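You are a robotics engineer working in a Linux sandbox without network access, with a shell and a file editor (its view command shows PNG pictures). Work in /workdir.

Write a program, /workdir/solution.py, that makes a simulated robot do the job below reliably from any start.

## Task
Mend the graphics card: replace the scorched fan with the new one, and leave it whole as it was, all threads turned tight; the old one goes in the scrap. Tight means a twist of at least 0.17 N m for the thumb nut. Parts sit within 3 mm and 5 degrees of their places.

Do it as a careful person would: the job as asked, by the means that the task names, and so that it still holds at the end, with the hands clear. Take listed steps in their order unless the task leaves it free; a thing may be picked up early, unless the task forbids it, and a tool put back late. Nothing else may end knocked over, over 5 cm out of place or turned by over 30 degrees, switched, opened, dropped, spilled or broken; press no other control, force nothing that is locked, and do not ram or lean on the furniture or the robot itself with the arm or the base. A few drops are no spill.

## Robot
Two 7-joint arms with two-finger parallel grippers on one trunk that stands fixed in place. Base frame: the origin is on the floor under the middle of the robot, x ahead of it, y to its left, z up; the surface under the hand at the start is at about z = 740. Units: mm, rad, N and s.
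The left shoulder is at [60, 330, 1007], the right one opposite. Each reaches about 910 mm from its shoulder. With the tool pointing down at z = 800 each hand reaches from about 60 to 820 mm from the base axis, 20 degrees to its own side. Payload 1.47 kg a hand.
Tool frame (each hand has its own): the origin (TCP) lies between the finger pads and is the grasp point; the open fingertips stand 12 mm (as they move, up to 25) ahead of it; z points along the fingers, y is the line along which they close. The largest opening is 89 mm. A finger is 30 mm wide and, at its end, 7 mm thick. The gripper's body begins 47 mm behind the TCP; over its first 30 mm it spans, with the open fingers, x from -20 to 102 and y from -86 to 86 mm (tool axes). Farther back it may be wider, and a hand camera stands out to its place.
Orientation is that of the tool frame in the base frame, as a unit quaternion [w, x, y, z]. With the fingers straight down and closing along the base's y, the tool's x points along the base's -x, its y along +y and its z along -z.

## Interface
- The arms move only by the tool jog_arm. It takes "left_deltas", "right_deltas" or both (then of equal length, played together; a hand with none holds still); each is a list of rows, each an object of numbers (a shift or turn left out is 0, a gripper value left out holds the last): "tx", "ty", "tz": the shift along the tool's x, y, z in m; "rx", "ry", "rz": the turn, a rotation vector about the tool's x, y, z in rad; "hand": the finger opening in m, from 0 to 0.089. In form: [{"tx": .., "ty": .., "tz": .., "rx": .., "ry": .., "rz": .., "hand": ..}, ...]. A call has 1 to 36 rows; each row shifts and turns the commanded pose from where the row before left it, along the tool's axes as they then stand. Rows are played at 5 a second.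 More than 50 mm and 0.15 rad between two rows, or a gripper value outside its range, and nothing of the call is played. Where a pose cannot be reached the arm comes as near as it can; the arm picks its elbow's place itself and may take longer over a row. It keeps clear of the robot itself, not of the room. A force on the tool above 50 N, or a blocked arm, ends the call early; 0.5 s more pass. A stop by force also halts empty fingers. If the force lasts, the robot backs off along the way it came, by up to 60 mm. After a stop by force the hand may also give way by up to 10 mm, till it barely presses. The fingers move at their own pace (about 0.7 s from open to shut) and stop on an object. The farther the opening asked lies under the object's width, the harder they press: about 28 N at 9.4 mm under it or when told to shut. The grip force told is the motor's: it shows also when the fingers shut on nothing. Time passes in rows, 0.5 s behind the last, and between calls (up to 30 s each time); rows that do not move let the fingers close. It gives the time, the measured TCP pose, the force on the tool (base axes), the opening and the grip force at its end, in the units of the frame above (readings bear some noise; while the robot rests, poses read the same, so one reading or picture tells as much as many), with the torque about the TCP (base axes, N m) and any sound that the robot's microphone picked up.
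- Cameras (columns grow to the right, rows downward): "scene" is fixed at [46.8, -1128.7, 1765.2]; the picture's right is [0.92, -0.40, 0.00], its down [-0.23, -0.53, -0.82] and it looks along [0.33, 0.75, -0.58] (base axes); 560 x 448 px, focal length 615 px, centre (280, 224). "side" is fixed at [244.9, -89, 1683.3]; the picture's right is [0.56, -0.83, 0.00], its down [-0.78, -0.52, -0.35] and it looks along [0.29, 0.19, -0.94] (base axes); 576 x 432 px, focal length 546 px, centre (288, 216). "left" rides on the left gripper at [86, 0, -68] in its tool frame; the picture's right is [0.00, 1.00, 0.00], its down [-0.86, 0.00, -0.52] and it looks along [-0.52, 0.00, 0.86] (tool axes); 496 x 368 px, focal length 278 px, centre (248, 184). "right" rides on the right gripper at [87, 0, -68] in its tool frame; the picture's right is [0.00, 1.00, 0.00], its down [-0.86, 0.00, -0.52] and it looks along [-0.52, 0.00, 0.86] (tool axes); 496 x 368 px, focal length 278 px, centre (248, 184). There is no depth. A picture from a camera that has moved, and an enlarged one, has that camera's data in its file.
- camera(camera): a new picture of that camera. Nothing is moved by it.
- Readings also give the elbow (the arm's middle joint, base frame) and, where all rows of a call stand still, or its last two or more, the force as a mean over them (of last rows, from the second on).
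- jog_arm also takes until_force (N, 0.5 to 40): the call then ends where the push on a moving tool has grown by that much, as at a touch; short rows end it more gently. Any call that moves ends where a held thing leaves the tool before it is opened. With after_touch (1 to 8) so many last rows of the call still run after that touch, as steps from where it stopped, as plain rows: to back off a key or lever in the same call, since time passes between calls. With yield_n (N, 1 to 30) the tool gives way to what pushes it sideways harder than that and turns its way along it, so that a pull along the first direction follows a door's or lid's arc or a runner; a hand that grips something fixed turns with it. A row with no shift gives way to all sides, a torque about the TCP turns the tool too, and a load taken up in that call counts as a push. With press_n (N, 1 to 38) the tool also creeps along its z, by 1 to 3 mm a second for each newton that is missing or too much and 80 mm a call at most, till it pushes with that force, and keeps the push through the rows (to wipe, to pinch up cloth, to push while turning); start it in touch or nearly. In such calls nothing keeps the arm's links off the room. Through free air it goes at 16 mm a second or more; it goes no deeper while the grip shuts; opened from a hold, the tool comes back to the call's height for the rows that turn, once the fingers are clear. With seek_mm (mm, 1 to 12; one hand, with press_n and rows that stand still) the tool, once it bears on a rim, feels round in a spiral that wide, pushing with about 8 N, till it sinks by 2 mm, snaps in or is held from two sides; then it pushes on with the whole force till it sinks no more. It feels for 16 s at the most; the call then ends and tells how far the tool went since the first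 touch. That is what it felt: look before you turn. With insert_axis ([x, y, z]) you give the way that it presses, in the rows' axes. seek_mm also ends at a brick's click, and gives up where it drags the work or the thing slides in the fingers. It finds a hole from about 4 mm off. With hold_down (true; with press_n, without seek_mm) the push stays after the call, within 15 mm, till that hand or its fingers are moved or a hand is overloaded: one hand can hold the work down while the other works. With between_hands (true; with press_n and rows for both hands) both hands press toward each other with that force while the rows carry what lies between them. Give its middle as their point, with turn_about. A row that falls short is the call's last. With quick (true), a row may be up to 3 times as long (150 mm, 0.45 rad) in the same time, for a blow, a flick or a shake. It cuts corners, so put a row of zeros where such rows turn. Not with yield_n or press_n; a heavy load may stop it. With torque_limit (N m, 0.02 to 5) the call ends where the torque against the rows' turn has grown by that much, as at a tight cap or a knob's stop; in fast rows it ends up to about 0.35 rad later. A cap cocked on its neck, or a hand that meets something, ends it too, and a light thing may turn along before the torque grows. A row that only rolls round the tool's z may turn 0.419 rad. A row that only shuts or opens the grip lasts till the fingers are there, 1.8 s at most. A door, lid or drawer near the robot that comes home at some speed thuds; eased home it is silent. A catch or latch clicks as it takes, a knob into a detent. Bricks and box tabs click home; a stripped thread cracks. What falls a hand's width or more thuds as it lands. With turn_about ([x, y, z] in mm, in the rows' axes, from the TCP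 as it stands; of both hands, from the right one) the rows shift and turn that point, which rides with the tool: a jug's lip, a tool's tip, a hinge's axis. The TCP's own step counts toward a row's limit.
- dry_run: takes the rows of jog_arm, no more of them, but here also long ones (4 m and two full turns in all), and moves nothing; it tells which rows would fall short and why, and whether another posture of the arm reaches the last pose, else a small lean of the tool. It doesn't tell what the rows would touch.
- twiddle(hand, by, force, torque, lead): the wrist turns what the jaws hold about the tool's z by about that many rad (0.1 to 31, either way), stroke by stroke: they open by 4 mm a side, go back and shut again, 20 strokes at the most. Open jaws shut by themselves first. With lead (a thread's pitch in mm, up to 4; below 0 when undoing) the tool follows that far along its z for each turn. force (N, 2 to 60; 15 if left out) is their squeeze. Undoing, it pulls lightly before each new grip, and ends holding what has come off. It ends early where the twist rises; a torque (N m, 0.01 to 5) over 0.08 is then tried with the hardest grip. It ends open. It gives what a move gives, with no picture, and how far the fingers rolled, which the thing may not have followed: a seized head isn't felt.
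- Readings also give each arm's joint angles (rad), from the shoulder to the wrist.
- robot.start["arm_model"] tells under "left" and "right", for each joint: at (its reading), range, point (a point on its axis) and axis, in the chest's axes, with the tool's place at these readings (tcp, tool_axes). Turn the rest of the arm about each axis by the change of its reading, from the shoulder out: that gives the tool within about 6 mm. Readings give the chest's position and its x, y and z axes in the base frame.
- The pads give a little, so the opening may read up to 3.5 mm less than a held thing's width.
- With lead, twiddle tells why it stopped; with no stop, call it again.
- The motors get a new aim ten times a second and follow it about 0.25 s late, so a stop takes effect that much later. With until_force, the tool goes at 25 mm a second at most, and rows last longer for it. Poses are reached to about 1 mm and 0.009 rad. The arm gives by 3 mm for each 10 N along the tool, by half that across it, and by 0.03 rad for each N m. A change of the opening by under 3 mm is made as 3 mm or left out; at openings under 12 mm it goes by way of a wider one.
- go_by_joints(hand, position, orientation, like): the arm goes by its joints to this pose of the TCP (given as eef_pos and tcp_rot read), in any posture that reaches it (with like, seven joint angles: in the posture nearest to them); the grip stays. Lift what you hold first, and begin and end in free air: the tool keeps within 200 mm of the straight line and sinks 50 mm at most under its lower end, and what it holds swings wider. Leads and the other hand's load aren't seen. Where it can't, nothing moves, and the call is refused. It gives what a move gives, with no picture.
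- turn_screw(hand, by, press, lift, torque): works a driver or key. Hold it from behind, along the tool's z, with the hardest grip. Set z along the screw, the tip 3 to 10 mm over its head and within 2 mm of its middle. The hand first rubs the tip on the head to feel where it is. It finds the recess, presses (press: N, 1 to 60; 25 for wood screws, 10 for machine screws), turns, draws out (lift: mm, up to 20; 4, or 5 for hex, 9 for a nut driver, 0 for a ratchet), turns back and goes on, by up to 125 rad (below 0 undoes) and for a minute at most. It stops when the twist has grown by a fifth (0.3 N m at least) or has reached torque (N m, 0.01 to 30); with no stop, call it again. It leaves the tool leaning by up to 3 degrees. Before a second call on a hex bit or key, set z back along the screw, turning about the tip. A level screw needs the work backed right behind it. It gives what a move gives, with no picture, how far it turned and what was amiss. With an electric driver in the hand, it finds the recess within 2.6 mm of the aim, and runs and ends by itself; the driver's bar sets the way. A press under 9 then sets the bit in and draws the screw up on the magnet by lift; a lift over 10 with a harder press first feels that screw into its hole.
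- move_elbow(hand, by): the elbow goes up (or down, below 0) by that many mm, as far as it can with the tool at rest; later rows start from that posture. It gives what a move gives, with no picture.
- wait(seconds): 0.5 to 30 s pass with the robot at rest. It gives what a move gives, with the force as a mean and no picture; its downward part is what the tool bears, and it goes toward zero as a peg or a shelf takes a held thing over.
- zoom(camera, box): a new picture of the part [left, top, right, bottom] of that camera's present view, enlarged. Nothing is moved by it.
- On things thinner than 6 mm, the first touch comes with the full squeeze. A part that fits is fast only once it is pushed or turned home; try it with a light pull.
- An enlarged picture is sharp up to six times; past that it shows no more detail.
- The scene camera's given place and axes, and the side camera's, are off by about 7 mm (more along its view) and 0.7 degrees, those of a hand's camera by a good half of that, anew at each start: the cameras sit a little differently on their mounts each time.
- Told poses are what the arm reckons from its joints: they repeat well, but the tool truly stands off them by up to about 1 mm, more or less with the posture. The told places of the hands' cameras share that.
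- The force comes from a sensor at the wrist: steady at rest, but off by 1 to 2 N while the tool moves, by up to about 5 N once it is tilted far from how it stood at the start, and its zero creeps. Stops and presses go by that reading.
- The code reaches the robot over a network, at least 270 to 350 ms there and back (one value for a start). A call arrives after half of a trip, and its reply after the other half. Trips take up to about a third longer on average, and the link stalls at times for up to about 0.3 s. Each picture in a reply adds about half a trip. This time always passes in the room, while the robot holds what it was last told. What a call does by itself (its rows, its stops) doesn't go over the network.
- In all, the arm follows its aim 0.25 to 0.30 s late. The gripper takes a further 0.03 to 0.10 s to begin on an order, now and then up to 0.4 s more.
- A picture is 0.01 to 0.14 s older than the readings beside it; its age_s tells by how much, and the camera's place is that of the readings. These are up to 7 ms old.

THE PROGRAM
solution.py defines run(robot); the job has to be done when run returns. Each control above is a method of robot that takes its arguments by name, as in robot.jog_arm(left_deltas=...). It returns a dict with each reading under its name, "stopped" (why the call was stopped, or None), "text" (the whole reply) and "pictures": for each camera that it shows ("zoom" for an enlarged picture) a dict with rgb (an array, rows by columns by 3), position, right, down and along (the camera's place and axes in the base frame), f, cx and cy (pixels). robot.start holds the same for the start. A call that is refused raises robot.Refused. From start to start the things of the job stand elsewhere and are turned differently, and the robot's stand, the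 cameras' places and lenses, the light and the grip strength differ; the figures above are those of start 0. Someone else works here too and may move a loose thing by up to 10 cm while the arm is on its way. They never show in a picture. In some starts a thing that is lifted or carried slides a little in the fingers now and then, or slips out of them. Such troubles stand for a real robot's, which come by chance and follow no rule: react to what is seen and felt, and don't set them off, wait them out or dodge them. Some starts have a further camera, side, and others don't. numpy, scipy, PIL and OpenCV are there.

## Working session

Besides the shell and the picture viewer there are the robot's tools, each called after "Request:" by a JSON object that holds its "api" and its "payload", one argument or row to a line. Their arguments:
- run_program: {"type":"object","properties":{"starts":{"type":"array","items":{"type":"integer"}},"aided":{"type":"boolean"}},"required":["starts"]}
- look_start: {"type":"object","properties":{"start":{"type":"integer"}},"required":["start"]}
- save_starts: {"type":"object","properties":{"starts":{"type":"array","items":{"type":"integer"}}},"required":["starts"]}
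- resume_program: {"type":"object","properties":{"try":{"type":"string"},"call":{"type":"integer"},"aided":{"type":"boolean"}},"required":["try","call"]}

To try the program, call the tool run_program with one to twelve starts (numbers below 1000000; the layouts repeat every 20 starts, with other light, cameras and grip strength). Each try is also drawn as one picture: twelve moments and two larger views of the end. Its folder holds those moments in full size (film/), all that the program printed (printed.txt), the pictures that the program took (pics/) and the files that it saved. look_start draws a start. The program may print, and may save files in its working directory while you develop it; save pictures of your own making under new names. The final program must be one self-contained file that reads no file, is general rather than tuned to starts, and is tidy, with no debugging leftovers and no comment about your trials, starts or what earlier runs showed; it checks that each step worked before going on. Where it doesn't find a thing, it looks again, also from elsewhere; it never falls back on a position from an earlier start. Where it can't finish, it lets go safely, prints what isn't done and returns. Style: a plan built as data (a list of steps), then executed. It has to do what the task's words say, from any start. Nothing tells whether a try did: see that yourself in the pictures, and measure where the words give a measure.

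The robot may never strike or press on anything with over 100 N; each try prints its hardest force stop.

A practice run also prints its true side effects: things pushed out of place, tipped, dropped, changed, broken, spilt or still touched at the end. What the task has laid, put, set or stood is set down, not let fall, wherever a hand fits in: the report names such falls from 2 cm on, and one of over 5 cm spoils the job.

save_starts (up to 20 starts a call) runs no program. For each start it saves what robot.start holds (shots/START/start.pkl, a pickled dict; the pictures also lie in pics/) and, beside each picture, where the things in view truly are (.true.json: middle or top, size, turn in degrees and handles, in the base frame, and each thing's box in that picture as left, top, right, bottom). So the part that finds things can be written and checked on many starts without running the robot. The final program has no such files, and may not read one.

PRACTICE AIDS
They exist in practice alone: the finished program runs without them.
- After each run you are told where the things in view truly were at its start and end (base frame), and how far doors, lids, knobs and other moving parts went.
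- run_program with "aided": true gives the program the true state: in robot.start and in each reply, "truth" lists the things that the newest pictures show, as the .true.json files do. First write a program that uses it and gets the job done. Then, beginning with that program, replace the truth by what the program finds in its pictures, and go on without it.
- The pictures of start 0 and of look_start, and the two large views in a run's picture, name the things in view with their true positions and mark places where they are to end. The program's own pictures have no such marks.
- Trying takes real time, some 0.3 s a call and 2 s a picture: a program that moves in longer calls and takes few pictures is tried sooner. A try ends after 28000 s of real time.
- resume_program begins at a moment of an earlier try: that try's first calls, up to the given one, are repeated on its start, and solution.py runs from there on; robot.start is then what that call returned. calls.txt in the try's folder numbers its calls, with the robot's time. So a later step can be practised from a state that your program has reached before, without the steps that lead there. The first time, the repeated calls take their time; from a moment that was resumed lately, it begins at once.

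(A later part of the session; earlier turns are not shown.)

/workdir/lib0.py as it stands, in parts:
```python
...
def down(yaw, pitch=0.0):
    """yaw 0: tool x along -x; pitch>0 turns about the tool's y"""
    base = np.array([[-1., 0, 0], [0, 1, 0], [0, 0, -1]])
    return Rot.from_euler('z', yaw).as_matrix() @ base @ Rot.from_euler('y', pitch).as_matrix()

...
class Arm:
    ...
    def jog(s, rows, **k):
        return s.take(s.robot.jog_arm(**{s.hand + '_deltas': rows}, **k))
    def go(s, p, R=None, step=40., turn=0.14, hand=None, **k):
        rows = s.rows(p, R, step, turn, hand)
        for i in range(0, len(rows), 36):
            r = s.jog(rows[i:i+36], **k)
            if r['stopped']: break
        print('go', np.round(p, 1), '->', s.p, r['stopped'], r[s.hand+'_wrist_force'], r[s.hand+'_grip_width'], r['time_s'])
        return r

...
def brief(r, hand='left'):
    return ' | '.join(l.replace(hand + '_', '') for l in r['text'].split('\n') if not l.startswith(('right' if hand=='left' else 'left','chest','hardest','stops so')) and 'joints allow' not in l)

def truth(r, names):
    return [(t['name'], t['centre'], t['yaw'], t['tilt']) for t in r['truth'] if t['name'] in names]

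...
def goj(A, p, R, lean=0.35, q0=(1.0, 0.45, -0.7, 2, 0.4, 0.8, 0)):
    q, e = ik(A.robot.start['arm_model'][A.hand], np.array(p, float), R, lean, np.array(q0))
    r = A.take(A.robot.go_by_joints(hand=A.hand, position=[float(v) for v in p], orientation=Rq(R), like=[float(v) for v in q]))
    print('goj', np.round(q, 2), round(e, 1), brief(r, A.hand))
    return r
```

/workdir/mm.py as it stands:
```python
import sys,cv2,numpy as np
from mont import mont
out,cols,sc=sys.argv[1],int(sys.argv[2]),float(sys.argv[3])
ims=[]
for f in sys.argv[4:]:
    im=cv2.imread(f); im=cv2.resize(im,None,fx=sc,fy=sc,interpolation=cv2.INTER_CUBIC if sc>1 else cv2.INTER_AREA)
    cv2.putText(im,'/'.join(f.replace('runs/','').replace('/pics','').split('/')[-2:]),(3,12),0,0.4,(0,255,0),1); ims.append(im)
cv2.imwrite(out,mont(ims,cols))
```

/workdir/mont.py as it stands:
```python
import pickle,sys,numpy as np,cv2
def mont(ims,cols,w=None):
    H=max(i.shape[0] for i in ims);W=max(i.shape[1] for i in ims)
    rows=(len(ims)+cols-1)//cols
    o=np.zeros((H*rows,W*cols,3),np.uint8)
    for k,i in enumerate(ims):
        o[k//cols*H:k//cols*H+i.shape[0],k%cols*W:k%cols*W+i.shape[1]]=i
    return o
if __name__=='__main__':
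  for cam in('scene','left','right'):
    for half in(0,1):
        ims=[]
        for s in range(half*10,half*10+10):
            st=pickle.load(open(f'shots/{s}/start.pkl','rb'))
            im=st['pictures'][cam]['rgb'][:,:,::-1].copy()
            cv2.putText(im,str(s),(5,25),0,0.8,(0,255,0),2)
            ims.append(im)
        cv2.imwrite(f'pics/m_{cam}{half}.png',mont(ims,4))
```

Request:
{"api": "resume_program", "payload": {
  "try": "005_start0",
  "call": 136,
  "aided": true
}}

```text
start 0: the program ran to its end; ended at 303 s after 19 calls; force stops 0; side effects: gpu nut0 is still touched; picture: runs/006_start0/film.png
truly, at the start (base frame, mm): graphics card middle [506.0, 137.0, 769.0], turned -100.0 degrees; fan shroud middle [508.0, 136.0, 784.0], turned -100.0 degrees; fan middle [545.0, 372.0, 750.0], turned 153.0 degrees; fan middle [499.0, 89.0, 778.0], turned -100.0 degrees; thumb nut middle [466.0, 143.0, 794.0], turned -100.0 degrees; thumb nut middle [549.0, 128.0, 794.0], turned -100.0 degrees; scorched fan middle [516.0, 182.0, 778.0], turned -100.0 degrees; scrap top [550.0, -98.0, 744.0], turned 108.0 degrees; scrap tray middle [550.0, -98.0, 750.0], turned -72.0 degrees; key switch middle [520.0, -215.0, 748.0], turned -90.0 degrees; key switch middle [570.0, -215.0, 748.0], turned -90.0 degrees; key switch middle [470.0, -215.0, 748.0], turned -90.0 degrees; gold knob middle [625.0, -240.0, 748.0], turned -90.0 degrees; key switch middle [520.0, -265.0, 748.0], turned -90.0 degrees; key switch middle [570.0, -265.0, 748.0], turned -90.0 degrees; key switch middle [470.0, -265.0, 748.0], turned -90.0 degrees
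truly, at the end (base frame, mm): graphics card middle [505.0, 139.0, 769.0], turned -99.0 degrees; fan shroud middle [507.0, 138.0, 784.0], turned -99.0 degrees; fan middle [545.0, 372.0, 750.0], turned 153.0 degrees; fan middle [500.0, 92.0, 778.0], turned -99.0 degrees; thumb nut middle [465.0, 143.0, 831.0], turned -53.0 degrees; thumb nut middle [548.0, 131.0, 794.0], turned -99.0 degrees; scorched fan middle [514.0, 185.0, 778.0], turned -99.0 degrees; scrap top [550.0, -98.0, 744.0], turned 108.0 degrees; keypad circuit board middle [380.0, -315.0, 763.0], turned -90.0 degrees; key switch middle [470.0, -265.0, 748.0], turned -90.0 degrees; scrap tray middle [550.0, -98.0, 750.0], turned -72.0 degrees; key switch middle [470.0, -215.0, 748.0], turned -90.0 degrees; key switch middle [520.0, -265.0, 748.0], turned -90.0 degrees; key switch middle [520.0, -215.0, 748.0], turned -90.0 degrees; macro pad case middle [523.0, -400.0, 750.0], turned -90.0 degrees; key switch middle [570.0, -265.0, 748.0], turned -90.0 degrees
0 ([-0.4, 0.8, -4.3], [465.9, 143.8, 818.8], 23.4)
1 ([0.5, 0.0, -2.5], [466.3, 143.7, 818.5], 24.1)
2 ([0.5, 0.1, -2.5], [466.4, 143.7, 819.0], 23.4)
3 ([1.2, 0.5, -2.1], [466.2, 143.9, 818.8], 23.1)
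4 ([0.6, 2.9, -0.1], [466.3, 143.9, 820.1], 22.4)
  more ([-0.3, 0.3, 0.1], [466.3, 143.7, 822.1])
[('graphics card', [505.0, 139.0, 769.0], -99.0, 0), ('thumb nut', [465.0, 143.0, 802.0], -53.0, 0), ('thumb nut', [548.0, 131.0, 794.0], -99.0, 0)]
[('graphics card', [505.0, 139.0, 769.0], -99.0, 0), ('thumb nut', [465.0, 143.0, 831.0], -53.0, 0), ('thumb nut', [548.0, 131.0, 794.0], -99.0, 0)]
```

```bash
cd /workdir; tail -2 runs/006_start0/calls.txt; head -2 runs/006_start0/calls.txt; cat >> lib0.py <<'E'

Q0 = (1.4, 0.45, -1.0, 2.2, 0.4, 0.8, 0)
def settle(L, p, R, n=2):
    for i in range(n):
        L.go(p, R)
def setdown(L, zmin, w):
    r = L.jog([{'tz': 0.002}] * int((L.p[2] - zmin) / 2), until_force=2)
    print('setdown', brief(r)[:120], r['stopped'])
    L.jog([{'hand': w / 1000}])
    L.go(L.p + [0, 0, 60])
def T(r, *n):
    print(truth(r, n or ('thumb nut', 'graphics card', 'fan', 'scorched fan', 'fan shroud')))
E
cat lib0.py > solution.py; cat >> solution.py <<'E'

def run(robot):
    L = Arm(robot, 'left')
    yaw = math.radians(171)
    robot.camera(camera='left')
    goj(L, [640, 250, 830], down(yaw), 0.4, Q0)
    L.go([640, 250, 778])
    setdown(L, 755, 40)
    robot.camera(camera='left')
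    N = [548.3, 131.3]
    goj(L, N + [880], down(yaw), 0.4, Q0)
    L.jog([{'hand': 0.030}])
    robot.camera(camera='left')
    S = 0.52
    settle(L, N + [835], down(yaw - S))
    L.go(N + [817], down(yaw - S), step=10, until_force=4)
    cyc = [{'hand': 0}] + [{'rz': -2*S/3}]*3 + [{}] + [{'hand': 0.030}] + [{'rz': 2*S/3}]*3 + [{}]
    for i in range(13):
        r = L.jog(cyc * 3)
        print(i, brief(r)[:150], r['stopped'])
        if i % 3 == 0: T(robot.camera(camera='left'), 'thumb nut', 'graphics card')
    for i in range(12):
        r = L.jog([{'hand': 0}] + [{'rz': -2*S/3}]*3 + [{}] + [{'tz': -0.003}, {}, {}, {}])
        print(i, brief(r)[:150], r['stopped'])
        if r['left_wrist_force'][2] > -1.5: break
        r = L.jog([{'tz': 0.003}, {'hand': 0.030}] + [{'rz': 2*S/3}]*3 + [{}])
    L.jog([{'tz': -0.003}]*12)
    T(robot.camera(camera='left'))
    goj(L, [640, 200, 850], down(yaw), 0.4, Q0)
    L.go([640, 200, 778])
    setdown(L, 755, 40)
    goj(L, [506.5, 137.7, 880], down(yaw), 0.4, Q0)
    T(robot.camera(camera='left'))
    settle(L, [506.5, 137.7, 835], down(yaw))
    L.go([506.5, 137.7, 814], down(yaw), step=10, until_force=4)
    r = L.jog([{'hand': 0}, {}, {}, {}]); print(brief(r)[:200])
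    robot.camera(camera='left')
    for i in range(4):
        r = L.jog([{'tz': -0.002}]*(1+i) + [{}]*3); print(brief(r)[:200])
    L.go([506.5, 137.7, 880])
    T(robot.camera(camera='left'))
    goj(L, [400, 290, 880], down(yaw), 0.5, Q0)
    T(robot.camera(camera='left'))
    r = L.go([400, 290, 800]); print(brief(r))
    setdown(L, 775, 40)
    T(robot.camera(camera='left'))
    for p, y in (([490, 137, 900], 180), ([506, 150, 880], 130), ([506, 130, 880], 230), ([514, 185, 850], 171)):
        goj(L, p, down(math.radians(y)), 0.4, Q0)
        T(robot.camera(camera='left'))
E
```

```text
154 302.6 s jog_arm
155 303.0 s camera
1 2.3 s jog_arm
2 6.6 s go_by_joints
```

Request:
{"api": "resume_program", "payload": {
  "try": "006_start0",
  "call": 155,
  "aided": true
}}

```text
start 0: the program ran to its end; ended at 499 s after 67 calls; force stops 0; side effects: none; picture: runs/007_start0/film.png
truly, at the start (base frame, mm): graphics card middle [506.0, 137.0, 769.0], turned -100.0 degrees; fan shroud middle [508.0, 136.0, 784.0], turned -100.0 degrees; fan middle [545.0, 372.0, 750.0], turned 153.0 degrees; fan middle [499.0, 89.0, 778.0], turned -100.0 degrees; thumb nut middle [466.0, 143.0, 794.0], turned -100.0 degrees; thumb nut middle [549.0, 128.0, 794.0], turned -100.0 degrees; scorched fan middle [516.0, 182.0, 778.0], turned -100.0 degrees; scrap top [550.0, -98.0, 744.0], turned 108.0 degrees; scrap tray middle [550.0, -98.0, 750.0], turned -72.0 degrees; key switch middle [520.0, -215.0, 748.0], turned -90.0 degrees; key switch middle [570.0, -215.0, 748.0], turned -90.0 degrees; key switch middle [470.0, -215.0, 748.0], turned -90.0 degrees; gold knob middle [625.0, -240.0, 748.0], turned -90.0 degrees; key switch middle [520.0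, -265.0, 748.0], turned -90.0 degrees; key switch middle [570.0, -265.0, 748.0], turned -90.0 degrees; key switch middle [470.0, -265.0, 748.0], turned -90.0 degrees
truly, at the end (base frame, mm): graphics card middle [504.0, 139.0, 769.0], turned -99.0 degrees; fan shroud middle [399.0, 290.0, 758.0], turned -99.0 degrees; fan middle [545.0, 372.0, 750.0], turned 153.0 degrees; fan middle [499.0, 92.0, 778.0], turned -99.0 degrees; thumb nut middle [639.0, 200.0, 748.0], turned 103.0 degrees; scorched fan middle [514.0, 185.0, 778.0], turned -100.0 degrees; scrap top [550.0, -98.0, 744.0], turned 108.0 degrees; keypad circuit board middle [380.0, -315.0, 763.0], turned -90.0 degrees; key switch middle [470.0, -265.0, 748.0], turned -90.0 degrees; key switch middle [470.0, -215.0, 748.0], turned -90.0 degrees; key switch middle [520.0, -265.0, 748.0], turned -90.0 degrees; key switch middle [520.0, -215.0, 748.0], turned -90.0 degrees; scrap tray middle [550.0, -98.0, 750.0], turned -72.0 degrees; leaflet middle [817.0, 93.0, 873.0], turned -86.0 degrees; macro pad case middle [523.0, -400.0, 750.0], turned -90.0 degrees; key switch middle [570.0, -265.0, 748.0], turned -90.0 degrees
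time_s: 488.9 | eef_pos: [490.0, 137.0, 899.9] | tcp_rot: [0.001, 1.0, 0.002, -0.001] | wrist_force: [-0.1, -0.1, 0.9] | ft_torque: [0.01, -0.01, -0.01] | grip_width: 39.9 | finger_force: 0.1 | joint angles: [1.717, 0.382, -1.388, 2.124, 0.456, 0.997, 0.087] | elbow: [94.0, 204.9, 1274.9]
[('graphics card', [504.0, 139.0, 769.0], -99.0, 0), ('fan shroud', [399.0, 290.0, 758.0], -99.0, 0), ('fan', [545.0, 372.0, 750.0], 153.0, 0), ('fan', [499.0, 92.0, 778.0], -99.0, 0), ('thumb nut', [639.0, 200.0, 748.0], 103.0, 0), ('scorched fan', [514.0, 185.0, 778.0], -100.0, 0)]
goj [ 1.57  0.43 -1.27  2.11  0.51  0.96 -0.86] 0.0 time_s: 491.6 | eef_pos: [505.9, 150.5, 880.2] | tcp_rot: [0.0, 0.906, -0.424, 0.0] | wrist_force: [-0.3, 0.1, 1.3] | ft_torque: [-0.02, -0.06, 0.0] | grip_width: 39.9 | finger_force: 0.1 | joint angles: [1.529, 0.382, -1.222, 2.114, 0.449, 0.941, -0.819] | elbow: [115.1, 206.1, 1272.0]
[('graphics card', [504.0, 139.0, 769.0], -99.0, 0), ('fan shroud', [399.0, 290.0, 758.0], -99.0, 0), ('fan', [545.0, 372.0, 750.0], 153.0, 0), ('fan', [499.0, 92.0, 778.0], -99.0, 0), ('thumb nut', [638.0, 251.0, 748.0], -78.0, 0), ('thumb nut', [639.0, 200.0, 748.0], 103.0, 0), ('scorched fan', [514.0, 185.0, 778.0], -100.0, 0)]
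goj [ 1.55  0.44 -1.22  2.08  0.51  0.97  0.93] 0.0 time_s: 495.2 | eef_pos: [505.7, 130.2, 880.2] | tcp_rot: [0.0, 0.906, 0.423, 0.0] | wrist_force: [-0.2, 0.0, 0.9] | ft_torque: [0.01, -0.04, 0.0] | grip_width: 39.9 | finger_force: 0.0 | joint angles: [1.532, 0.415, -1.197, 2.08, 0.476, 0.958, 0.951] | elbow: [114.0, 196.0, 1267.0]
[('graphics card', [504.0, 139.0, 769.0], -99.0, 0), ('fan shroud', [399.0, 290.0, 758.0], -99.0, 0), ('fan', [545.0, 372.0, 750.0], 153.0, 0), ('fan', [499.0, 92.0, 778.0], -99.0, 0), ('thumb nut', [639.0, 200.0, 748.0], 103.0, 0), ('scorched fan', [514.0, 185.0, 778.0], -100.0, 0)]
goj [ 1.43  0.45 -1.18  2.15  0.54  0.88 -0.24] 0.0 time_s: 498.2 | eef_pos: [514.5, 184.8, 850.2] | tcp_rot: [-0.001, 0.997, -0.078, -0.002] | wrist_force: [-0.4, -0.2, 0.9] | ft_torque: [0.03, -0.08, 0.0] | grip_width: 39.9 | finger_force: 0.1 | joint angles: [1.384, 0.412, -1.129, 2.152, 0.492, 0.871, -0.201] | elbow: [132.0, 203.0, 1266.0]
[('graphics card', [504.0, 139.0, 769.0], -99.0, 0), ('fan shroud', [399.0, 290.0, 758.0], -99.0, 0), ('fan', [545.0, 372.0, 750.0], 153.0, 0), ('fan', [499.0, 92.0, 778.0], -99.0, 0), ('thumb nut', [639.0, 200.0, 748.0], 103.0, 0), ('scorched fan', [514.0, 185.0, 778.0], -100.0, 0)]
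```

```bash
cd /workdir; grep -v "^goj\|^\[" runs/007_start0/printed.txt | sed -e 's/tcp_rot[^|]*|//' -e 's/joint ang.*//' | cut -c1-170 | sed -n '2,48p'; grep "^\[" runs/007_start0/printed.txt | head -6 | cut -c1-200;  P=runs/007_start0/pics; ls $P/*_left.png | tr '\n' ' '; python3 mm.py pics/a.png 4 1 $(ls $P/*_left.png | sed -n '2,3p;10,30p')
```

```text
setdown time_s: 309.7 | eef_pos: [639.8, 250.7, 768.4] |  wrist_force: [-0.4, 0.1, 0.8] | ft stopped in row 8 (left hand): the force on the tool changed by as much as was
go [639.8 250.7 828.4] -> [638.9 251.3 828.3] None [-0.3, 0.1, 0.2] 39.5 312.3
go [548.3 131.3 835. ] -> [548.  131.4 835.2] None [-0.5, 0.3, 0.3] 29.7 318.2
go [548.3 131.3 835. ] -> [548.5 131.3 835.7] None [0.2, -0.1, 0.7] 29.7 319.3
go [548.3 131.3 817. ] -> [548.5 131.4 816.9] None [-0.1, -0.1, 0.9] 29.7 320.9
0 time_s: 329.8 | eef_pos: [548.2, 131.0, 816.6] |  wrist_force: [-0.1, 0.2, 0.8] | ft_torque: [-0.05, -0.02, 0.0] None
1 time_s: 339.1 | eef_pos: [548.6, 131.7, 816.8] |  wrist_force: [-0.1, 0.2, 0.7] | ft_torque: [-0.03, -0.01, 0.01 None
2 time_s: 347.9 | eef_pos: [548.5, 131.1, 816.9] |  wrist_force: [-0.3, 0.2, 0.6] | ft_torque: [-0.04, -0.03, 0.0 None
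3 time_s: 356.8 | eef_pos: [548.0, 131.2, 817.1] |  wrist_force: [-0.4, 0.3, 0.7] | ft_torque: [-0.04, -0.04, 0.0]  None
4 time_s: 366.1 | eef_pos: [548.2, 130.8, 817.0] |  wrist_force: [-0.3, 0.1, 0.6] | ft_torque: [-0.02, -0.04, 0.0 None
5 time_s: 374.8 | eef_pos: [548.1, 130.9, 817.1] |  wrist_force: [0.0, -0.1, 0.3] | ft_torque: [0.0, 0.0, 0.0] | grip None
6 time_s: 383.6 | eef_pos: [548.3, 131.3, 817.1] |  wrist_force: [-0.2, -0.1, 0.8] | ft_torque: [0.01, -0.03, 0.0 None
7 time_s: 392.9 | eef_pos: [547.9, 131.1, 817.3] |  wrist_force: [-0.2, -0.2, 0.8] | ft_torque: [0.02, -0.02, 0.0]  None
8 time_s: 402.0 | eef_pos: [548.5, 131.3, 816.9] |  wrist_force: [-0.2, -0.2, 0.5] | ft_torque: [0.02, -0.05, 0.01] None
9 time_s: 410.7 | eef_pos: [548.7, 131.1, 816.8] |  wrist_force: [-0.1, -0.1, 0.5] | ft_torque: [0.02, -0.02, 0 None
10 time_s: 420.1 | eef_pos: [548.4, 131.4, 816.5] |  wrist_force: [0.1, -0.1, 0.7] | ft_torque: [0.02, 0.01, 0.01 None
11 time_s: 428.9 | eef_pos: [547.9, 131.0, 816.7] |  wrist_force: [-0.1, 0.0, 0.7] | ft_torque: [-0.01, -0.03, 0. None
12 time_s: 437.6 | eef_pos: [548.7, 131.1, 816.9] |  wrist_force: [-0.4, -0.3, 0.8] | ft_torque: [0.04, -0.06, 0.0] | None
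0 time_s: 441.5 | eef_pos: [548.6, 131.6, 819.6] |  wrist_force: [-0.4, -0.3, 0.5] | mean force: [-0.17, -0.19, 0 None
go [640 200 778] -> [639.1 200.6 777.9] None [-0.2, -0.2, 0.3] 22.0 448.6
setdown time_s: 451.1 | eef_pos: [639.9, 199.7, 766.3] |  wrist_force: [-0.3, -0.1, 1.0] |  stopped in row 8 (left hand): the force on the tool changed by as much as was 
go [639.9 199.7 826.3] -> [639.1 199.7 825.9] None [-0.4, -0.2, 0.8] 39.9 453.9
go [506.5 137.7 835. ] -> [506.6 138.1 834.2] None [-0.2, -0.4, 0.9] 39.9 458.0
go [506.5 137.7 835. ] -> [506.2 137.1 835.6] None [-0.3, -0.2, 0.6] 39.9 459.1
go [506.5 137.7 814. ] -> [506.1 137.8 813.8] None [0.1, 0.0, 0.7] 39.9 460.8
time_s: 462.9 | eef_pos: [506.3, 137.6, 813.8] |  wrist_force: [-0.5, -0.2, 0.8] | mean force: [-0.51, -0.15, 0.76] | ft_torque: [0.03, -0.07, 0.0] | grip_widt
time_s: 465.1 | eef_pos: [506.3, 137.6, 815.6] |  wrist_force: [-0.6, -0.2, 0.6] | mean force: [-0.62, -0.13, 0.66] | ft_torque: [0.02, -0.1, 0.01] | grip_widt
time_s: 467.0 | eef_pos: [506.4, 137.7, 819.3] |  wrist_force: [-0.5, -0.1, 0.0] | mean force: [-0.5, -0.2, 0.1] | ft_torque: [0.0, -0.09, -0.01] | grip_width:
time_s: 469.1 | eef_pos: [506.4, 137.3, 825.5] |  wrist_force: [-0.5, -0.3, 0.4] | mean force: [-0.42, -0.07, 0.22] | ft_torque: [0.03, -0.08, 0.0] | grip_widt
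time_s: 471.5 | eef_pos: [506.6, 138.1, 834.3] |  wrist_force: [-0.4, -0.2, 0.3] | mean force: [-0.37, -0.21, 0.03] | ft_torque: [0.02, -0.08, 0.0] | grip_widt
go [506.5 137.7 880. ] -> [506.1 137.  879.2] None [-0.2, -0.4, 0.2] 12.9 472.8
go [400 290 800] -> [399.5 289.3 800.7] None [-0.2, -0.2, 0.4] 12.9 479.2
time_s: 479.2 | eef_pos: [399.5, 289.3, 800.7] |  wrist_force: [-0.2, -0.2, 0.4] | ft_torque: [0.02, -0.04, 0.0] | grip_width: 12.9 | finger_force: 28.1 | 
setdown time_s: 481.7 | eef_pos: [399.3, 290.0, 787.8] |  wrist_force: [-0.5, 0.0, 1.7] |  stopped in row 8 (left hand): the force on the tool changed by as much as was a
go [399.4 290.1 847.8] -> [399.9 290.2 848.1] None [-0.1, 0.2, 0.9] 39.9 484.3
[('graphics card', [505.0, 139.0, 769.0], -99.0, 0), ('thumb nut', [638.0, 251.0, 748.0], -78.0, 0), ('thumb nut', [548.0, 132.0, 794.0], 74.0, 0)]
[('graphics card', [505.0, 139.0, 769.0], -99.0, 0), ('thumb nut', [638.0, 251.0, 748.0], -78.0, 0), ('thumb nut', [548.0, 131.0, 796.0], -108.0, 0)]
[('graphics card', [505.0, 139.0, 769.0], -99.0, 0), ('thumb nut', [638.0, 251.0, 748.0], -78.0, 0), ('thumb nut', [548.0, 132.0, 797.0], 72.0, 0)]
[('graphics card', [505.0, 139.0, 769.0], -99.0, 0), ('thumb nut', [638.0, 251.0, 748.0], -78.0, 0), ('thumb nut', [548.0, 132.0, 798.0], -110.0, 0)]
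[('graphics card', [504.0, 139.0, 769.0], -99.0, 0), ('thumb nut', [638.0, 251.0, 748.0], -78.0, 0), ('thumb nut', [548.0, 131.0, 799.0], 73.0, 0)]
[('graphics card', [504.0, 139.0, 769.0], -99.0, 0), ('fan shroud', [506.0, 138.0, 784.0], -99.0, 0), ('fan', [545.0, 372.0, 750.0], 153.0, 0), ('fan', [499.0, 92.0, 778.0], -99.0, 0), ('thumb nut', [
runs/007_start0/pics/192_left.png runs/007_start0/pics/193_left.png runs/007_start0/pics/199_left.png runs/007_start0/pics/203_left.png runs/007_start0/pics/208_left.png runs/007_start0/pics/213_left.png runs/007_start0/pics/219_left.png runs/007_start0/pics/224_left.png runs/007_start0/pics/229_left.png runs/007_start0/pics/232_left.png runs/007_start0/pics/239_left.png runs/007_start0/pics/245_left.png runs/007_start0/pics/251_left.png runs/007_start0/pics/253_left.png runs/007_start0/pics/258_left.png runs/007_start0/pics/261_left.png runs/007_start0/pics/263_left.png runs/007_start0/pics/265_left.png runs/007_start0/pics/267_left.png 
```

View /workdir/pics/a.png

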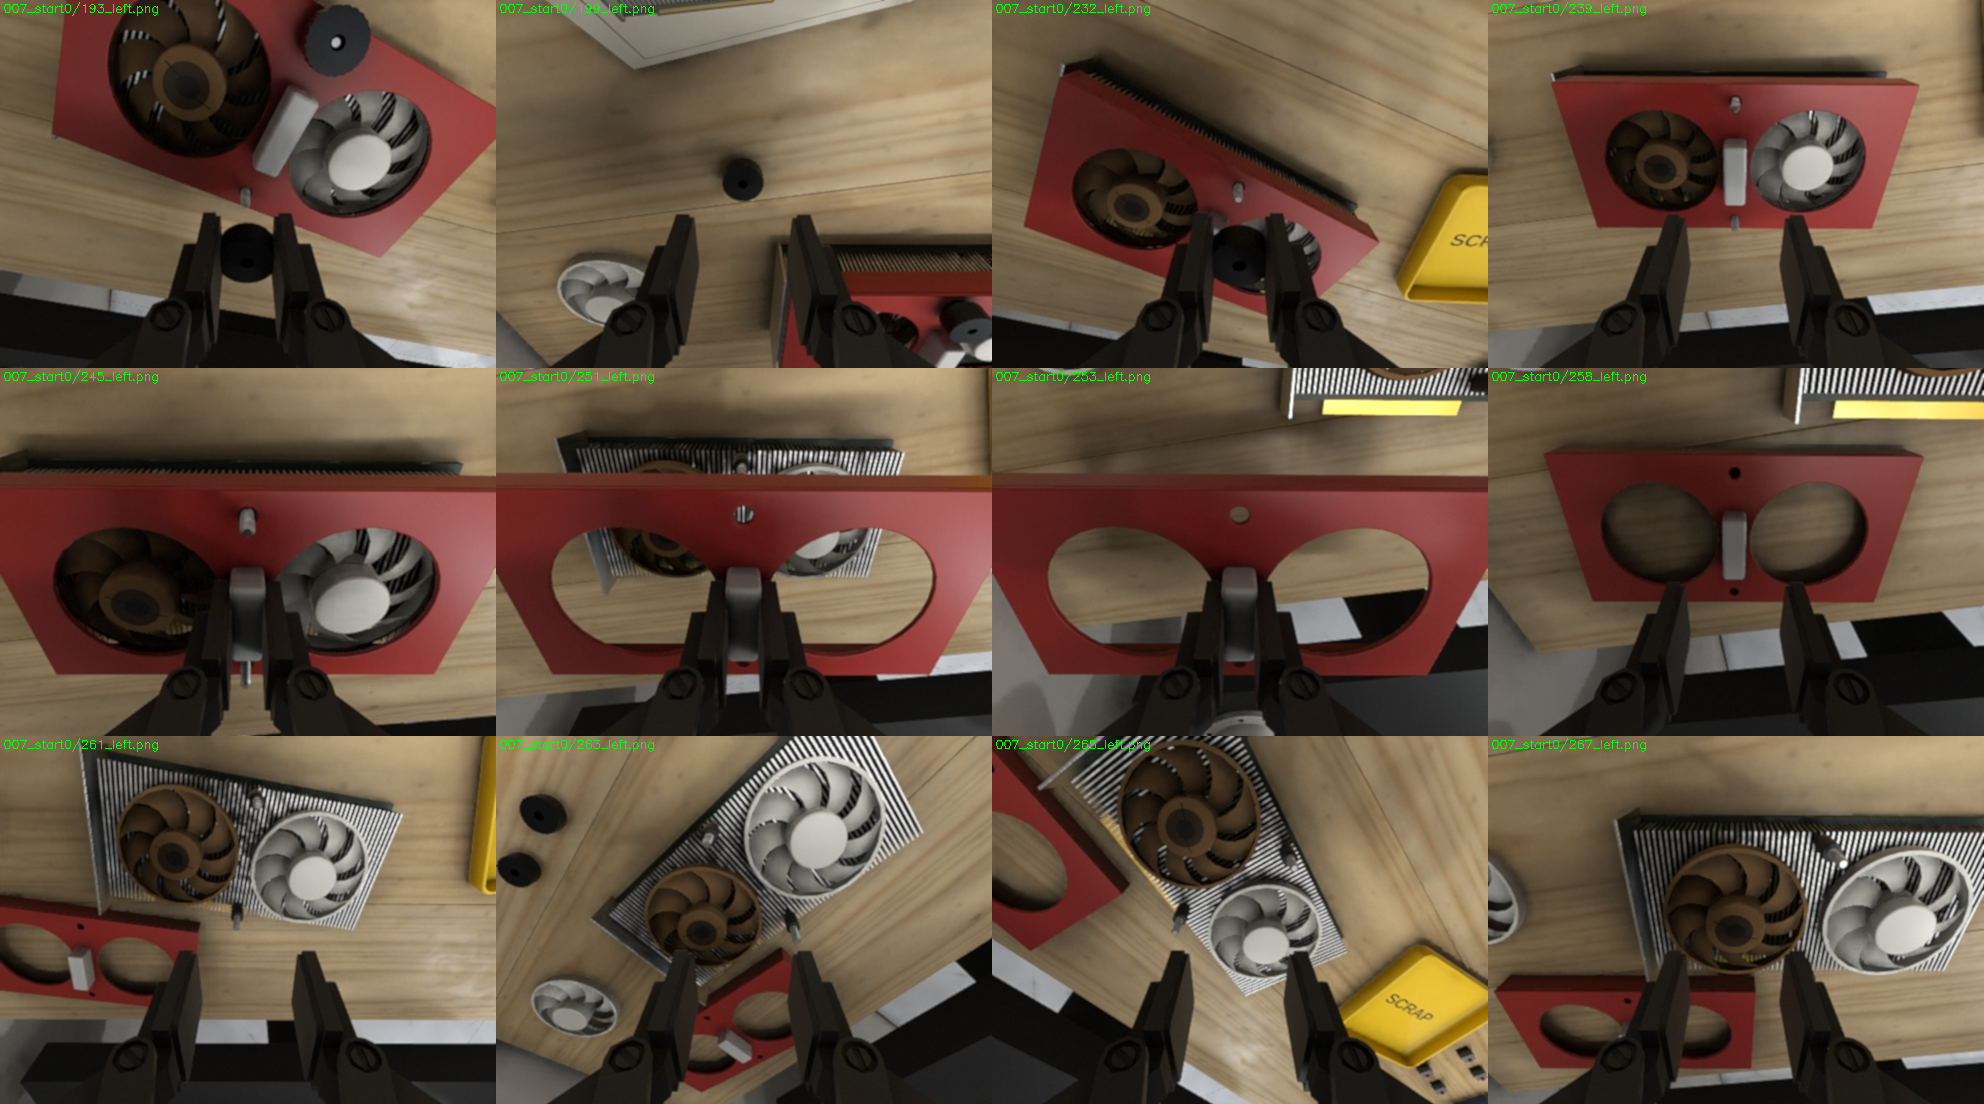

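```bash
cd /workdir; tail -1 runs/007_start0/calls.txt; cat lib0.py > solution.py; cat >> solution.py <<'E'

def F(r): return r['left_eef_pos'], r.get('left_mean force', r['left_wrist_force']), r['left_ft_torque'], r['left_grip_width'], [l for l in r['text'].split('\n') if 'sound' in l or 'click' in l or 'heard' in l], r['stopped']
def run(robot):
    L = Arm(robot, 'left')
    yaw = math.radians(171)
    L.jog([{'hand': 0.044}])
    settle(L, [513.7, 185, 822], down(yaw))
    r = L.jog([{'tz': 0.002}]*12, until_force=2); print(F(r))
    r = L.jog([{'tz': -0.002}, {}, {'hand': 0}, {}, {}, {}]); print(F(r))
    T(robot.camera(camera='left'), 'graphics card', 'scorched fan')
    for i in range(8):
        r = L.jog([{'tz': -0.001 if i < 5 else -0.003}, {}, {}, {}]); print(F(r))
    T(robot.camera(camera='left'), 'graphics card', 'scorched fan')
E
```

```text
222 498.6 s camera
```

Request:
{"api": "resume_program", "payload": {
  "try": "007_start0",
  "call": 222,
  "aided": true
}}

```text
start 0: the program ran to its end; ended at 524 s after 15 calls; force stops 0; side effects: gpu burnt is still touched; picture: runs/008_start0/film.png
truly, at the start (base frame, mm): graphics card middle [506.0, 137.0, 769.0], turned -100.0 degrees; fan shroud middle [508.0, 136.0, 784.0], turned -100.0 degrees; fan middle [545.0, 372.0, 750.0], turned 153.0 degrees; fan middle [499.0, 89.0, 778.0], turned -100.0 degrees; thumb nut middle [466.0, 143.0, 794.0], turned -100.0 degrees; thumb nut middle [549.0, 128.0, 794.0], turned -100.0 degrees; scorched fan middle [516.0, 182.0, 778.0], turned -100.0 degrees; scrap top [550.0, -98.0, 744.0], turned 108.0 degrees; scrap tray middle [550.0, -98.0, 750.0], turned -72.0 degrees; key switch middle [520.0, -215.0, 748.0], turned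 -90.0 degrees; key switch middle [570.0, -215.0, 748.0], turned -90.0 degrees; key switch middle [470.0, -215.0, 748.0], turned -90.0 degrees; gold knob middle [625.0, -240.0, 748.0], turned -90.0 degrees; key switch middle [520.0, -265.0, 748.0], turned -90.0 degrees; key switch middle [570.0, -265.0, 748.0], turned -90.0 degrees; key switch middle [470.0, -265.0, 748.0], turned -90.0 degrees
truly, at the end (base frame, mm): graphics card middle [504.0, 139.0, 769.0], turned -99.0 degrees; fan shroud middle [399.0, 290.0, 758.0], turned -99.0 degrees; fan middle [545.0, 372.0, 750.0], turned 153.0 degrees; fan middle [499.0, 92.0, 778.0], turned -99.0 degrees; thumb nut middle [638.0, 251.0, 748.0], turned -78.0 degrees; thumb nut middle [639.0, 200.0, 748.0], turned 103.0 degrees; scorched fan middle [514.0, 184.0, 792.0], turned -100.0 degrees; scrap top [550.0, -98.0, 744.0], turned 108.0 degrees; keypad circuit board middle [380.0, -315.0, 763.0], turned -90.0 degrees; key switch middle [470.0, -265.0, 748.0], turned -90.0 degrees; key switch middle [470.0, -215.0, 748.0], turned -90.0 degrees; key switch middle [520.0, -265.0, 748.0], turned -90.0 degrees; scrap tray middle [550.0, -98.0, 750.0], turned -72.0 degrees; key switch middle [520.0, -215.0, 748.0], turned -90.0 degrees; leaflet middle [817.0, 93.0, 873.0], turned -86.0 degrees; macro pad case middle [523.0, -400.0, 750.0], turned -90.0 degrees
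go [513.7 185.  822. ] -> [513.9 186.1 821.9] None [-0.4, 0.0, 0.8] 44.1 501.5
go [513.7 185.  822. ] -> [513.3 184.7 822. ] None [-0.1, 0.3, 1.2] 44.1 502.6
([513.4, 183.8, 801.3], [-0.5, -0.1, 1.5], [-0.01, -0.07, 0.01], 44.4, [], "stopped in row 12 (left hand): the force on the tool changed by as much as was asked; the commanded pose now lies on the row's line, as far along as the tool got")
([513.7, 183.9, 803.3], [-0.53, 0.04, 1.16], [0.02, -0.06, 0.0], 32.9, [], None)
[('graphics card', [504.0, 139.0, 769.0], -99.0, 0), ('scorched fan', [514.0, 184.0, 779.0], -100.0, 0)]
([513.7, 184.0, 804.3], [-0.53, -0.06, 0.86], [0.03, -0.07, 0.0], 32.9, [], None)
([513.8, 183.9, 805.2], [-0.51, -0.1, 0.78], [0.05, -0.07, 0.0], 32.9, [], None)
([513.6, 184.0, 806.1], [-0.49, -0.16, 0.73], [0.06, -0.09, 0.01], 32.9, [], None)
([513.7, 184.0, 807.0], [-0.49, -0.18, 0.75], [0.01, -0.05, 0.0], 32.9, [], None)
([513.8, 184.1, 808.1], [-0.52, -0.15, 0.74], [0.06, -0.08, 0.0], 32.9, [], None)
([513.7, 184.0, 810.9], [-0.58, -0.07, 0.53], [0.02, -0.06, 0.0], 32.9, [], None)
([513.5, 184.0, 813.8], [-0.55, -0.14, 0.76], [0.03, -0.09, 0.01], 32.9, [], None)
([513.6, 184.1, 816.7], [-0.28, -0.16, 0.76], [0.01, -0.04, 0.0], 32.9, [], None)
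[('graphics card', [504.0, 139.0, 769.0], -99.0, 0), ('scorched fan', [514.0, 184.0, 792.0], -100.0, 0)]
```

```bash
cd /workdir; cat >> lib0.py <<'E'
def F(r):
    ex = [l for l in r['text'].split('\n') if not l.startswith(('left', 'right', 'chest', 'time_s', 'hardest', 'stops so', 'stopped'))]
    return r['left_eef_pos'], r.get('left_mean force', r['left_wrist_force']), r['left_ft_torque'], r['left_grip_width'], ex, (r['stopped'] or '')[:60]
def pos(r, name, near):
    c = [t for t in r['truth'] if t['name'] == name]
    t = min(c, key=lambda t: np.linalg.norm(np.array(t['centre'][:2]) - near[:2]))
    return t['centre'][:2], t['yaw']
E
cat lib0.py > solution.py; cat >> solution.py <<'E'

def run(robot):
    L = Arm(robot, 'left')
    yaw = math.radians(171)
    L.jog([{'hand': 0.044}])
    settle(L, [513.7, 185, 822], down(yaw))
    L.go([513.7, 185, 804], step=10)
    L.jog([{'hand': 0}])
    L.go([513.7, 185, 860])
    robot.camera(camera='left')
    goj(L, [550, -98, 840], down(yaw), 0.35, Q0)
    robot.camera(camera='left')
    L.go([550, -98, 795])
    setdown(L, 768, 44)
    T(robot.camera(camera='left'), 'scorched fan')
    for p, y in (([490, 137, 900], 180), ([506, 150, 860], 130), ([506, 160, 860], 230), ([514, 185, 830], 171)):
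        goj(L, p, down(math.radians(y)), 0.4, Q0)
        robot.camera(camera='left')
    goj(L, [545, 372, 840], down(yaw), 0.4, Q0)
    robot.camera(camera='left')
    settle(L, [545, 372, 795], down(yaw))
    robot.camera(camera='left')
    r = L.go([545, 372, 776], step=10); print(brief(r))
    L.jog([{'hand': 0}])
    L.go([545, 372, 860])
    robot.camera(camera='left')
    goj(L, [514, 185, 850], down(yaw), 0.4, Q0)
    robot.camera(camera='left')
    for dx in (5, 3, 1.5, 0):
        settle(L, [513.7 + dx, 185, 820], down(yaw))
        r = L.jog([{'tz': 0.001}]*22, until_force=4); print(dx, F(r))
        T(robot.camera(camera='left'), 'graphics card', 'fan')
        if dx: L.jog([{'tz': -0.008}]*2)
    r = L.jog([{'tz': 0.001}]*12, until_force=20); print(F(r))
    T(robot.camera(camera='left'), 'graphics card', 'fan')
    L.jog([{'hand': 0.044}]); L.go(L.p + [0, 0, 70])
    T(robot.camera(camera='left'))
    goj(L, [399, 290, 850], down(yaw), 0.5, Q0)
    robot.camera(camera='left')
    settle(L, [399.3, 290, 810], down(yaw))
    L.go([399.3, 290, 788], step=10)
    L.jog([{'hand': 0}])
    L.go([399.3, 290, 870])
    goj(L, [506.3, 137.8, 860], down(yaw), 0.4, Q0)
    r = robot.camera(camera='left'); T(r, 'graphics card', 'fan shroud')
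    c, _ = pos(r, 'graphics card', [505, 139])
    for dx in (4, 2.5, 1.2, 0):
        settle(L, [c[0] + 1.8 + dx, c[1] - 1.2, 838], down(yaw))
        if dx == 0: robot.camera(camera='left')
        r = L.jog([{'tz': 0.001}]*28, until_force=4); print(dx, F(r))
        T(robot.camera(camera='left'), 'graphics card', 'fan shroud')
        if dx: L.go([L.p[0], L.p[1], 838])
    L.jog([{'hand': 0.04}]); L.go(L.p + [0, 0, 70])
    T(robot.camera(camera='left'))
    goj(L, [639, 200, 830], down(yaw), 0.4, Q0)
    robot.camera(camera='left')
    settle(L, [639, 200, 795], down(yaw))
    robot.camera(camera='left')
    L.go([639, 200, 770], step=10)
    L.jog([{'hand': 0}])
    L.go([639, 200, 860])
    goj(L, [464.5, 144, 850], down(yaw + 0.52), 0.4, Q0)
    T(robot.camera(camera='left'))
E
```

```text
(no output)
```

Request:
{"api": "resume_program", "payload": {
  "try": "007_start0",
  "call": 222,
  "aided": true
}}

```text
start 0: the program ran to its end; ended at 644 s after 99 calls; force stops 0; side effects: gpu nut1 is still touched; picture: runs/009_start0/film.png
truly, at the start (base frame, mm): graphics card middle [506.0, 137.0, 769.0], turned -100.0 degrees; fan shroud middle [508.0, 136.0, 784.0], turned -100.0 degrees; fan middle [545.0, 372.0, 750.0], turned 153.0 degrees; fan middle [499.0, 89.0, 778.0], turned -100.0 degrees; thumb nut middle [466.0, 143.0, 794.0], turned -100.0 degrees; thumb nut middle [549.0, 128.0, 794.0], turned -100.0 degrees; scorched fan middle [516.0, 182.0, 778.0], turned -100.0 degrees; scrap top [550.0, -98.0, 744.0], turned 108.0 degrees; scrap tray middle [550.0, -98.0, 750.0], turned -72.0 degrees; key switch middle [520.0, -215.0, 748.0], turned -90.0 degrees; key switch middle [570.0, -215.0, 748.0], turned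 -90.0 degrees; key switch middle [470.0, -215.0, 748.0], turned -90.0 degrees; gold knob middle [625.0, -240.0, 748.0], turned -90.0 degrees; key switch middle [520.0, -265.0, 748.0], turned -90.0 degrees; key switch middle [570.0, -265.0, 748.0], turned -90.0 degrees; key switch middle [470.0, -265.0, 748.0], turned -90.0 degrees
truly, at the end (base frame, mm): graphics card middle [504.0, 139.0, 769.0], turned -99.0 degrees; fan shroud middle [506.0, 138.0, 784.0], turned -99.0 degrees; fan middle [514.0, 185.0, 778.0], turned 153.0 degrees; fan middle [499.0, 92.0, 778.0], turned -99.0 degrees; thumb nut middle [464.0, 144.0, 828.0], turned 133.0 degrees; scorched fan middle [550.0, -98.0, 754.0], turned -100.0 degrees; scrap top [550.0, -98.0, 744.0], turned 108.0 degrees; keypad circuit board middle [380.0, -315.0, 763.0], turned -90.0 degrees; key switch middle [470.0, -265.0, 748.0], turned -90.0 degrees; key switch middle [470.0, -215.0, 748.0], turned -90.0 degrees; scrap tray middle [550.0, -98.0, 750.0], turned -72.0 degrees; key switch middle [520.0, -265.0, 748.0], turned -90.0 degrees; key switch middle [520.0, -215.0, 748.0], turned -90.0 degrees; macro pad case middle [523.0, -400.0, 750.0], turned -90.0 degrees; key switch middle [570.0, -265.0, 748.0], turned -90.0 degrees; switch plate middle [380.0, -485.0, 756.0], turned -90.0 degrees
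8. ] -> [506.9 138.3 838.2] None [-0.3, -0.1, -0.1] 12.9 610.0
go [507.  137.8 838. ] -> [507.4 136.2 838.1] None [-0.3, -0.2, 0.0] 12.9 611.1
1.2 ([507.4, 137.2, 814.9], [-0.9, 0.1, 1.5], [-0.04, -0.14, 0.01], 12.9, [], 'stopped in row 27 (left hand): the force on the tool changed')
[('graphics card', [504.0, 139.0, 769.0], -99.0, 0), ('fan shroud', [507.0, 138.0, 784.0], -99.0, 0)]
go [507.4 137.2 838. ] -> [506.5 136.7 837.8] None [-0.6, -0.5, -0.1] 12.9 619.1
go [505.8 137.8 838. ] -> [506.2 138.5 838.2] None [-0.2, 0.1, 0.3] 12.9 620.2
go [505.8 137.8 838. ] -> [506.1 137.4 838. ] None [-0.3, -0.2, 0.0] 12.9 621.2
0 ([506.3, 137.4, 814.9], [-0.9, -0.4, 1.4], [0.02, -0.14, -0.01], 12.9, [], 'stopped in row 26 (left hand): the force on the tool changed')
[('graphics card', [504.0, 139.0, 769.0], -99.0, 0), ('fan shroud', [506.0, 138.0, 784.0], -99.0, 0)]
go [505.4 137.5 884.9] -> [505.5 137.6 884.5] None [-0.5, -0.4, 1.0] 39.9 631.2
[('graphics card', [504.0, 139.0, 769.0], -99.0, 0), ('fan shroud', [506.0, 138.0, 784.0], -99.0, 0), ('fan', [514.0, 185.0, 778.0], 153.0, 0), ('fan', [499.0, 92.0, 778.0], -99.0, 0), ('thumb nut', [639.0, 200.0, 748.0], 103.0, 0), ('scorched fan', [550.0, -98.0, 754.0], -100.0, 0)]
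goj [ 0.77  0.68 -0.69  1.66  0.5   0.99 -0.24] 0.0 time_s: 633.7 | eef_pos: [639.3, 200.3, 830.2] | tcp_rot: [0.001, 0.997, -0.078, 0.0] | wrist_force: [-0.3, -0.5, 1.2] | ft_torque: [0.06, -0.06, 0.01] | grip_width: 40.2 | finger_force: 0.0 | joint angles: [0.742, 0.667, -0.646, 1.656, 0.468, 0.977, -0.223] | elbow: [239.0, 209.0, 1211.1]
go [639 200 795] -> [638.3 200.1 794.6] None [-0.8, -0.1, 1.1] 39.9 635.5
go [639 200 795] -> [638.9 200.1 795.2] None [-0.4, -0.4, 1.4] 39.9 636.6
go [639 200 770] -> [639.4 199.5 770. ] None [-0.5, -0.4, 0.8] 39.9 638.8
go [639 200 860] -> [638.2 200.3 859.6] None [-0.6, -0.4, 0.7] 22.0 641.5
goj [ 1.76  0.42 -1.37  2.27  0.56  0.86  0.39] 0.0 time_s: 643.8 | eef_pos: [464.1, 144.1, 849.8] | tcp_rot: [0.002, 0.983, 0.181, 0.0] | wrist_force: [-0.5, -0.4, 1.1] | ft_torque: [0.08, -0.08, 0.01] | grip_width: 22.0 | finger_force: 28.3 | joint angles: [1.744, 0.386, -1.351, 2.279, 0.518, 0.841, 0.414] | elbow: [90.1, 202.0, 1273.9]
[('graphics card', [504.0, 139.0, 769.0], -99.0, 0), ('fan shroud', [506.0, 138.0, 784.0], -99.0, 0), ('fan', [514.0, 185.0, 778.0], 153.0, 0), ('fan', [499.0, 92.0, 778.0], -99.0, 0), ('thumb nut', [464.0, 144.0, 828.0], 133.0, 0), ('scorched fan', [550.0, -98.0, 754.0], -100.0, 0)]
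```

```bash
cd /workdir; grep -v "^go" runs/009_start0/printed.txt | cut -c1-260; tail -1 runs/009_start0/calls.txt;  P=runs/009_start0/pics; ls $P/*_left.png | sed 's/.*pics.//' | tr '\n' ' '
```

```text
setdown time_s: 514.4 | eef_pos: [550.5, -97.7, 779.5] | tcp_rot: [0.001, 0.997, -0.079, -0.001] | wrist_force: [-0.4, 0.0, 1.4] stopped in row 10 (left hand): the force on the tool changed by as much as was asked; the commanded pose now lies on the row's line
[('scorched fan', [550.0, -98.0, 754.0], -100.0, 0)]
time_s: 536.1 | eef_pos: [545.2, 371.7, 775.1] | tcp_rot: [0.001, 0.997, -0.077, 0.003] | wrist_force: [-0.6, -0.2, 1.0] | ft_torque: [0.05, -0.09, 0.01] | grip_width: 43.8 | finger_force: 0.0 | joint angles: [0.771, 0.562, -0.874, 2.145, 0.67, 0.723, -0.709] 
5 ([519.0, 184.7, 812.5], [-0.9, -0.3, 1.1], [0.02, -0.12, 0.01], 32.9, [], 'stopped in row 10 (left hand): the force on the tool changed')
[('graphics card', [504.0, 139.0, 769.0], -99.0, 0), ('fan', [519.0, 185.0, 787.0], 153.0, 1), ('fan', [499.0, 92.0, 778.0], -99.0, 0)]
3 ([516.6, 184.8, 812.4], [-0.7, -0.6, 1.3], [0.08, -0.06, 0.01], 32.9, [], 'stopped in row 12 (left hand): the force on the tool changed')
[('graphics card', [504.0, 139.0, 769.0], -99.0, 0), ('fan', [516.0, 185.0, 787.0], 153.0, 1), ('fan', [499.0, 92.0, 778.0], -99.0, 0)]
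1.5 ([514.4, 184.4, 810.8], [-1.3, -0.5, 1.2], [0.02, -0.09, 0.01], 32.9, [], 'stopped in row 13 (left hand): the force on the tool changed')
[('graphics card', [504.0, 139.0, 769.0], -99.0, 0), ('fan', [514.0, 185.0, 786.0], 153.0, 1), ('fan', [499.0, 92.0, 778.0], -99.0, 0)]
0 ([514.0, 184.3, 803.6], [-0.7, -0.2, 1.0], [0.03, -0.09, 0.0], 32.9, [], 'stopped in row 20 (left hand): the force on the tool changed')
[('graphics card', [504.0, 139.0, 769.0], -99.0, 0), ('fan', [514.0, 185.0, 779.0], 153.0, 0), ('fan', [499.0, 92.0, 778.0], -99.0, 0)]
([514.1, 184.4, 803.5], [-1.3, 0.1, 1.7], [0.04, -0.07, 0.0], 32.9, [], 'stopped in row 10 (left hand): the force on the tool changed')
[('graphics card', [504.0, 139.0, 769.0], -99.0, 0), ('fan', [514.0, 185.0, 779.0], 153.0, 0), ('fan', [499.0, 92.0, 778.0], -99.0, 0)]
[('graphics card', [504.0, 139.0, 769.0], -99.0, 0), ('fan shroud', [399.0, 290.0, 758.0], -99.0, 0), ('fan', [514.0, 185.0, 778.0], 153.0, 0), ('fan', [499.0, 92.0, 778.0], -99.0, 0), ('thumb nut', [639.0, 200.0, 748.0], 103.0, 0), ('scorched fan', [550.0, -9
[('graphics card', [504.0, 139.0, 769.0], -99.0, 0), ('fan shroud', [506.0, 138.0, 830.0], -99.0, 0)]
4 ([510.1, 137.5, 831.2], [-0.4, -0.2, 1.3], [0.07, -0.03, -0.01], 12.9, [], 'stopped in row 10 (left hand): the force on the tool changed')
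[('graphics card', [504.0, 139.0, 769.0], -99.0, 0), ('fan shroud', [510.0, 138.0, 801.0], -99.0, 0)]
2.5 ([508.9, 137.2, 831.4], [-0.2, -0.1, 1.7], [0.0, 0.04, 0.01], 12.9, [], 'stopped in row 10 (left hand): the force on the tool changed')
[('graphics card', [504.0, 139.0, 769.0], -99.0, 0), ('fan shroud', [509.0, 137.0, 801.0], -99.0, 0)]
1.2 ([507.4, 137.2, 814.9], [-0.9, 0.1, 1.5], [-0.04, -0.14, 0.01], 12.9, [], 'stopped in row 27 (left hand): the force on the tool changed')
[('graphics card', [504.0, 139.0, 769.0], -99.0, 0), ('fan shroud', [507.0, 138.0, 784.0], -99.0, 0)]
0 ([506.3, 137.4, 814.9], [-0.9, -0.4, 1.4], [0.02, -0.14, -0.01], 12.9, [], 'stopped in row 26 (left hand): the force on the tool changed')
[('graphics card', [504.0, 139.0, 769.0], -99.0, 0), ('fan shroud', [506.0, 138.0, 784.0], -99.0, 0)]
[('graphics card', [504.0, 139.0, 769.0], -99.0, 0), ('fan shroud', [506.0, 138.0, 784.0], -99.0, 0), ('fan', [514.0, 185.0, 778.0], 153.0, 0), ('fan', [499.0, 92.0, 778.0], -99.0, 0), ('thumb nut', [639.0, 200.0, 748.0], 103.0, 0), ('scorched fan', [550.0, -9
[('graphics card', [504.0, 139.0, 769.0], -99.0, 0), ('fan shroud', [506.0, 138.0, 784.0], -99.0, 0), ('fan', [514.0, 185.0, 778.0], 153.0, 0), ('fan', [499.0, 92.0, 778.0], -99.0, 0), ('thumb nut', [464.0, 144.0, 828.0], 133.0, 0), ('scorched fan', [550.0, -9
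321 644.1 s camera
270_left.png 277_left.png 279_left.png 284_left.png 286_left.png 288_left.png 291_left.png 293_left.png 295_left.png 298_left.png 302_left.png 304_left.png 308_left.png 314_left.png 319_left.png 324_left.png 326_left.png 329_left.png 331_left.png 339_left.png 343_left.png 348_left.png 354_left.png 358_left.png 360_left.png 363_left.png 365_left.png 368_left.png 373_left.png 
```

```bash
cd /workdir; P=runs/009_start0/pics; python3 mm.py pics/a.png 4 1 $(for i in 270 279 286 288 293 295 298 304 339 358 368 373; do echo $P/${i}_left.png; done)
```

```text
(no output)
```

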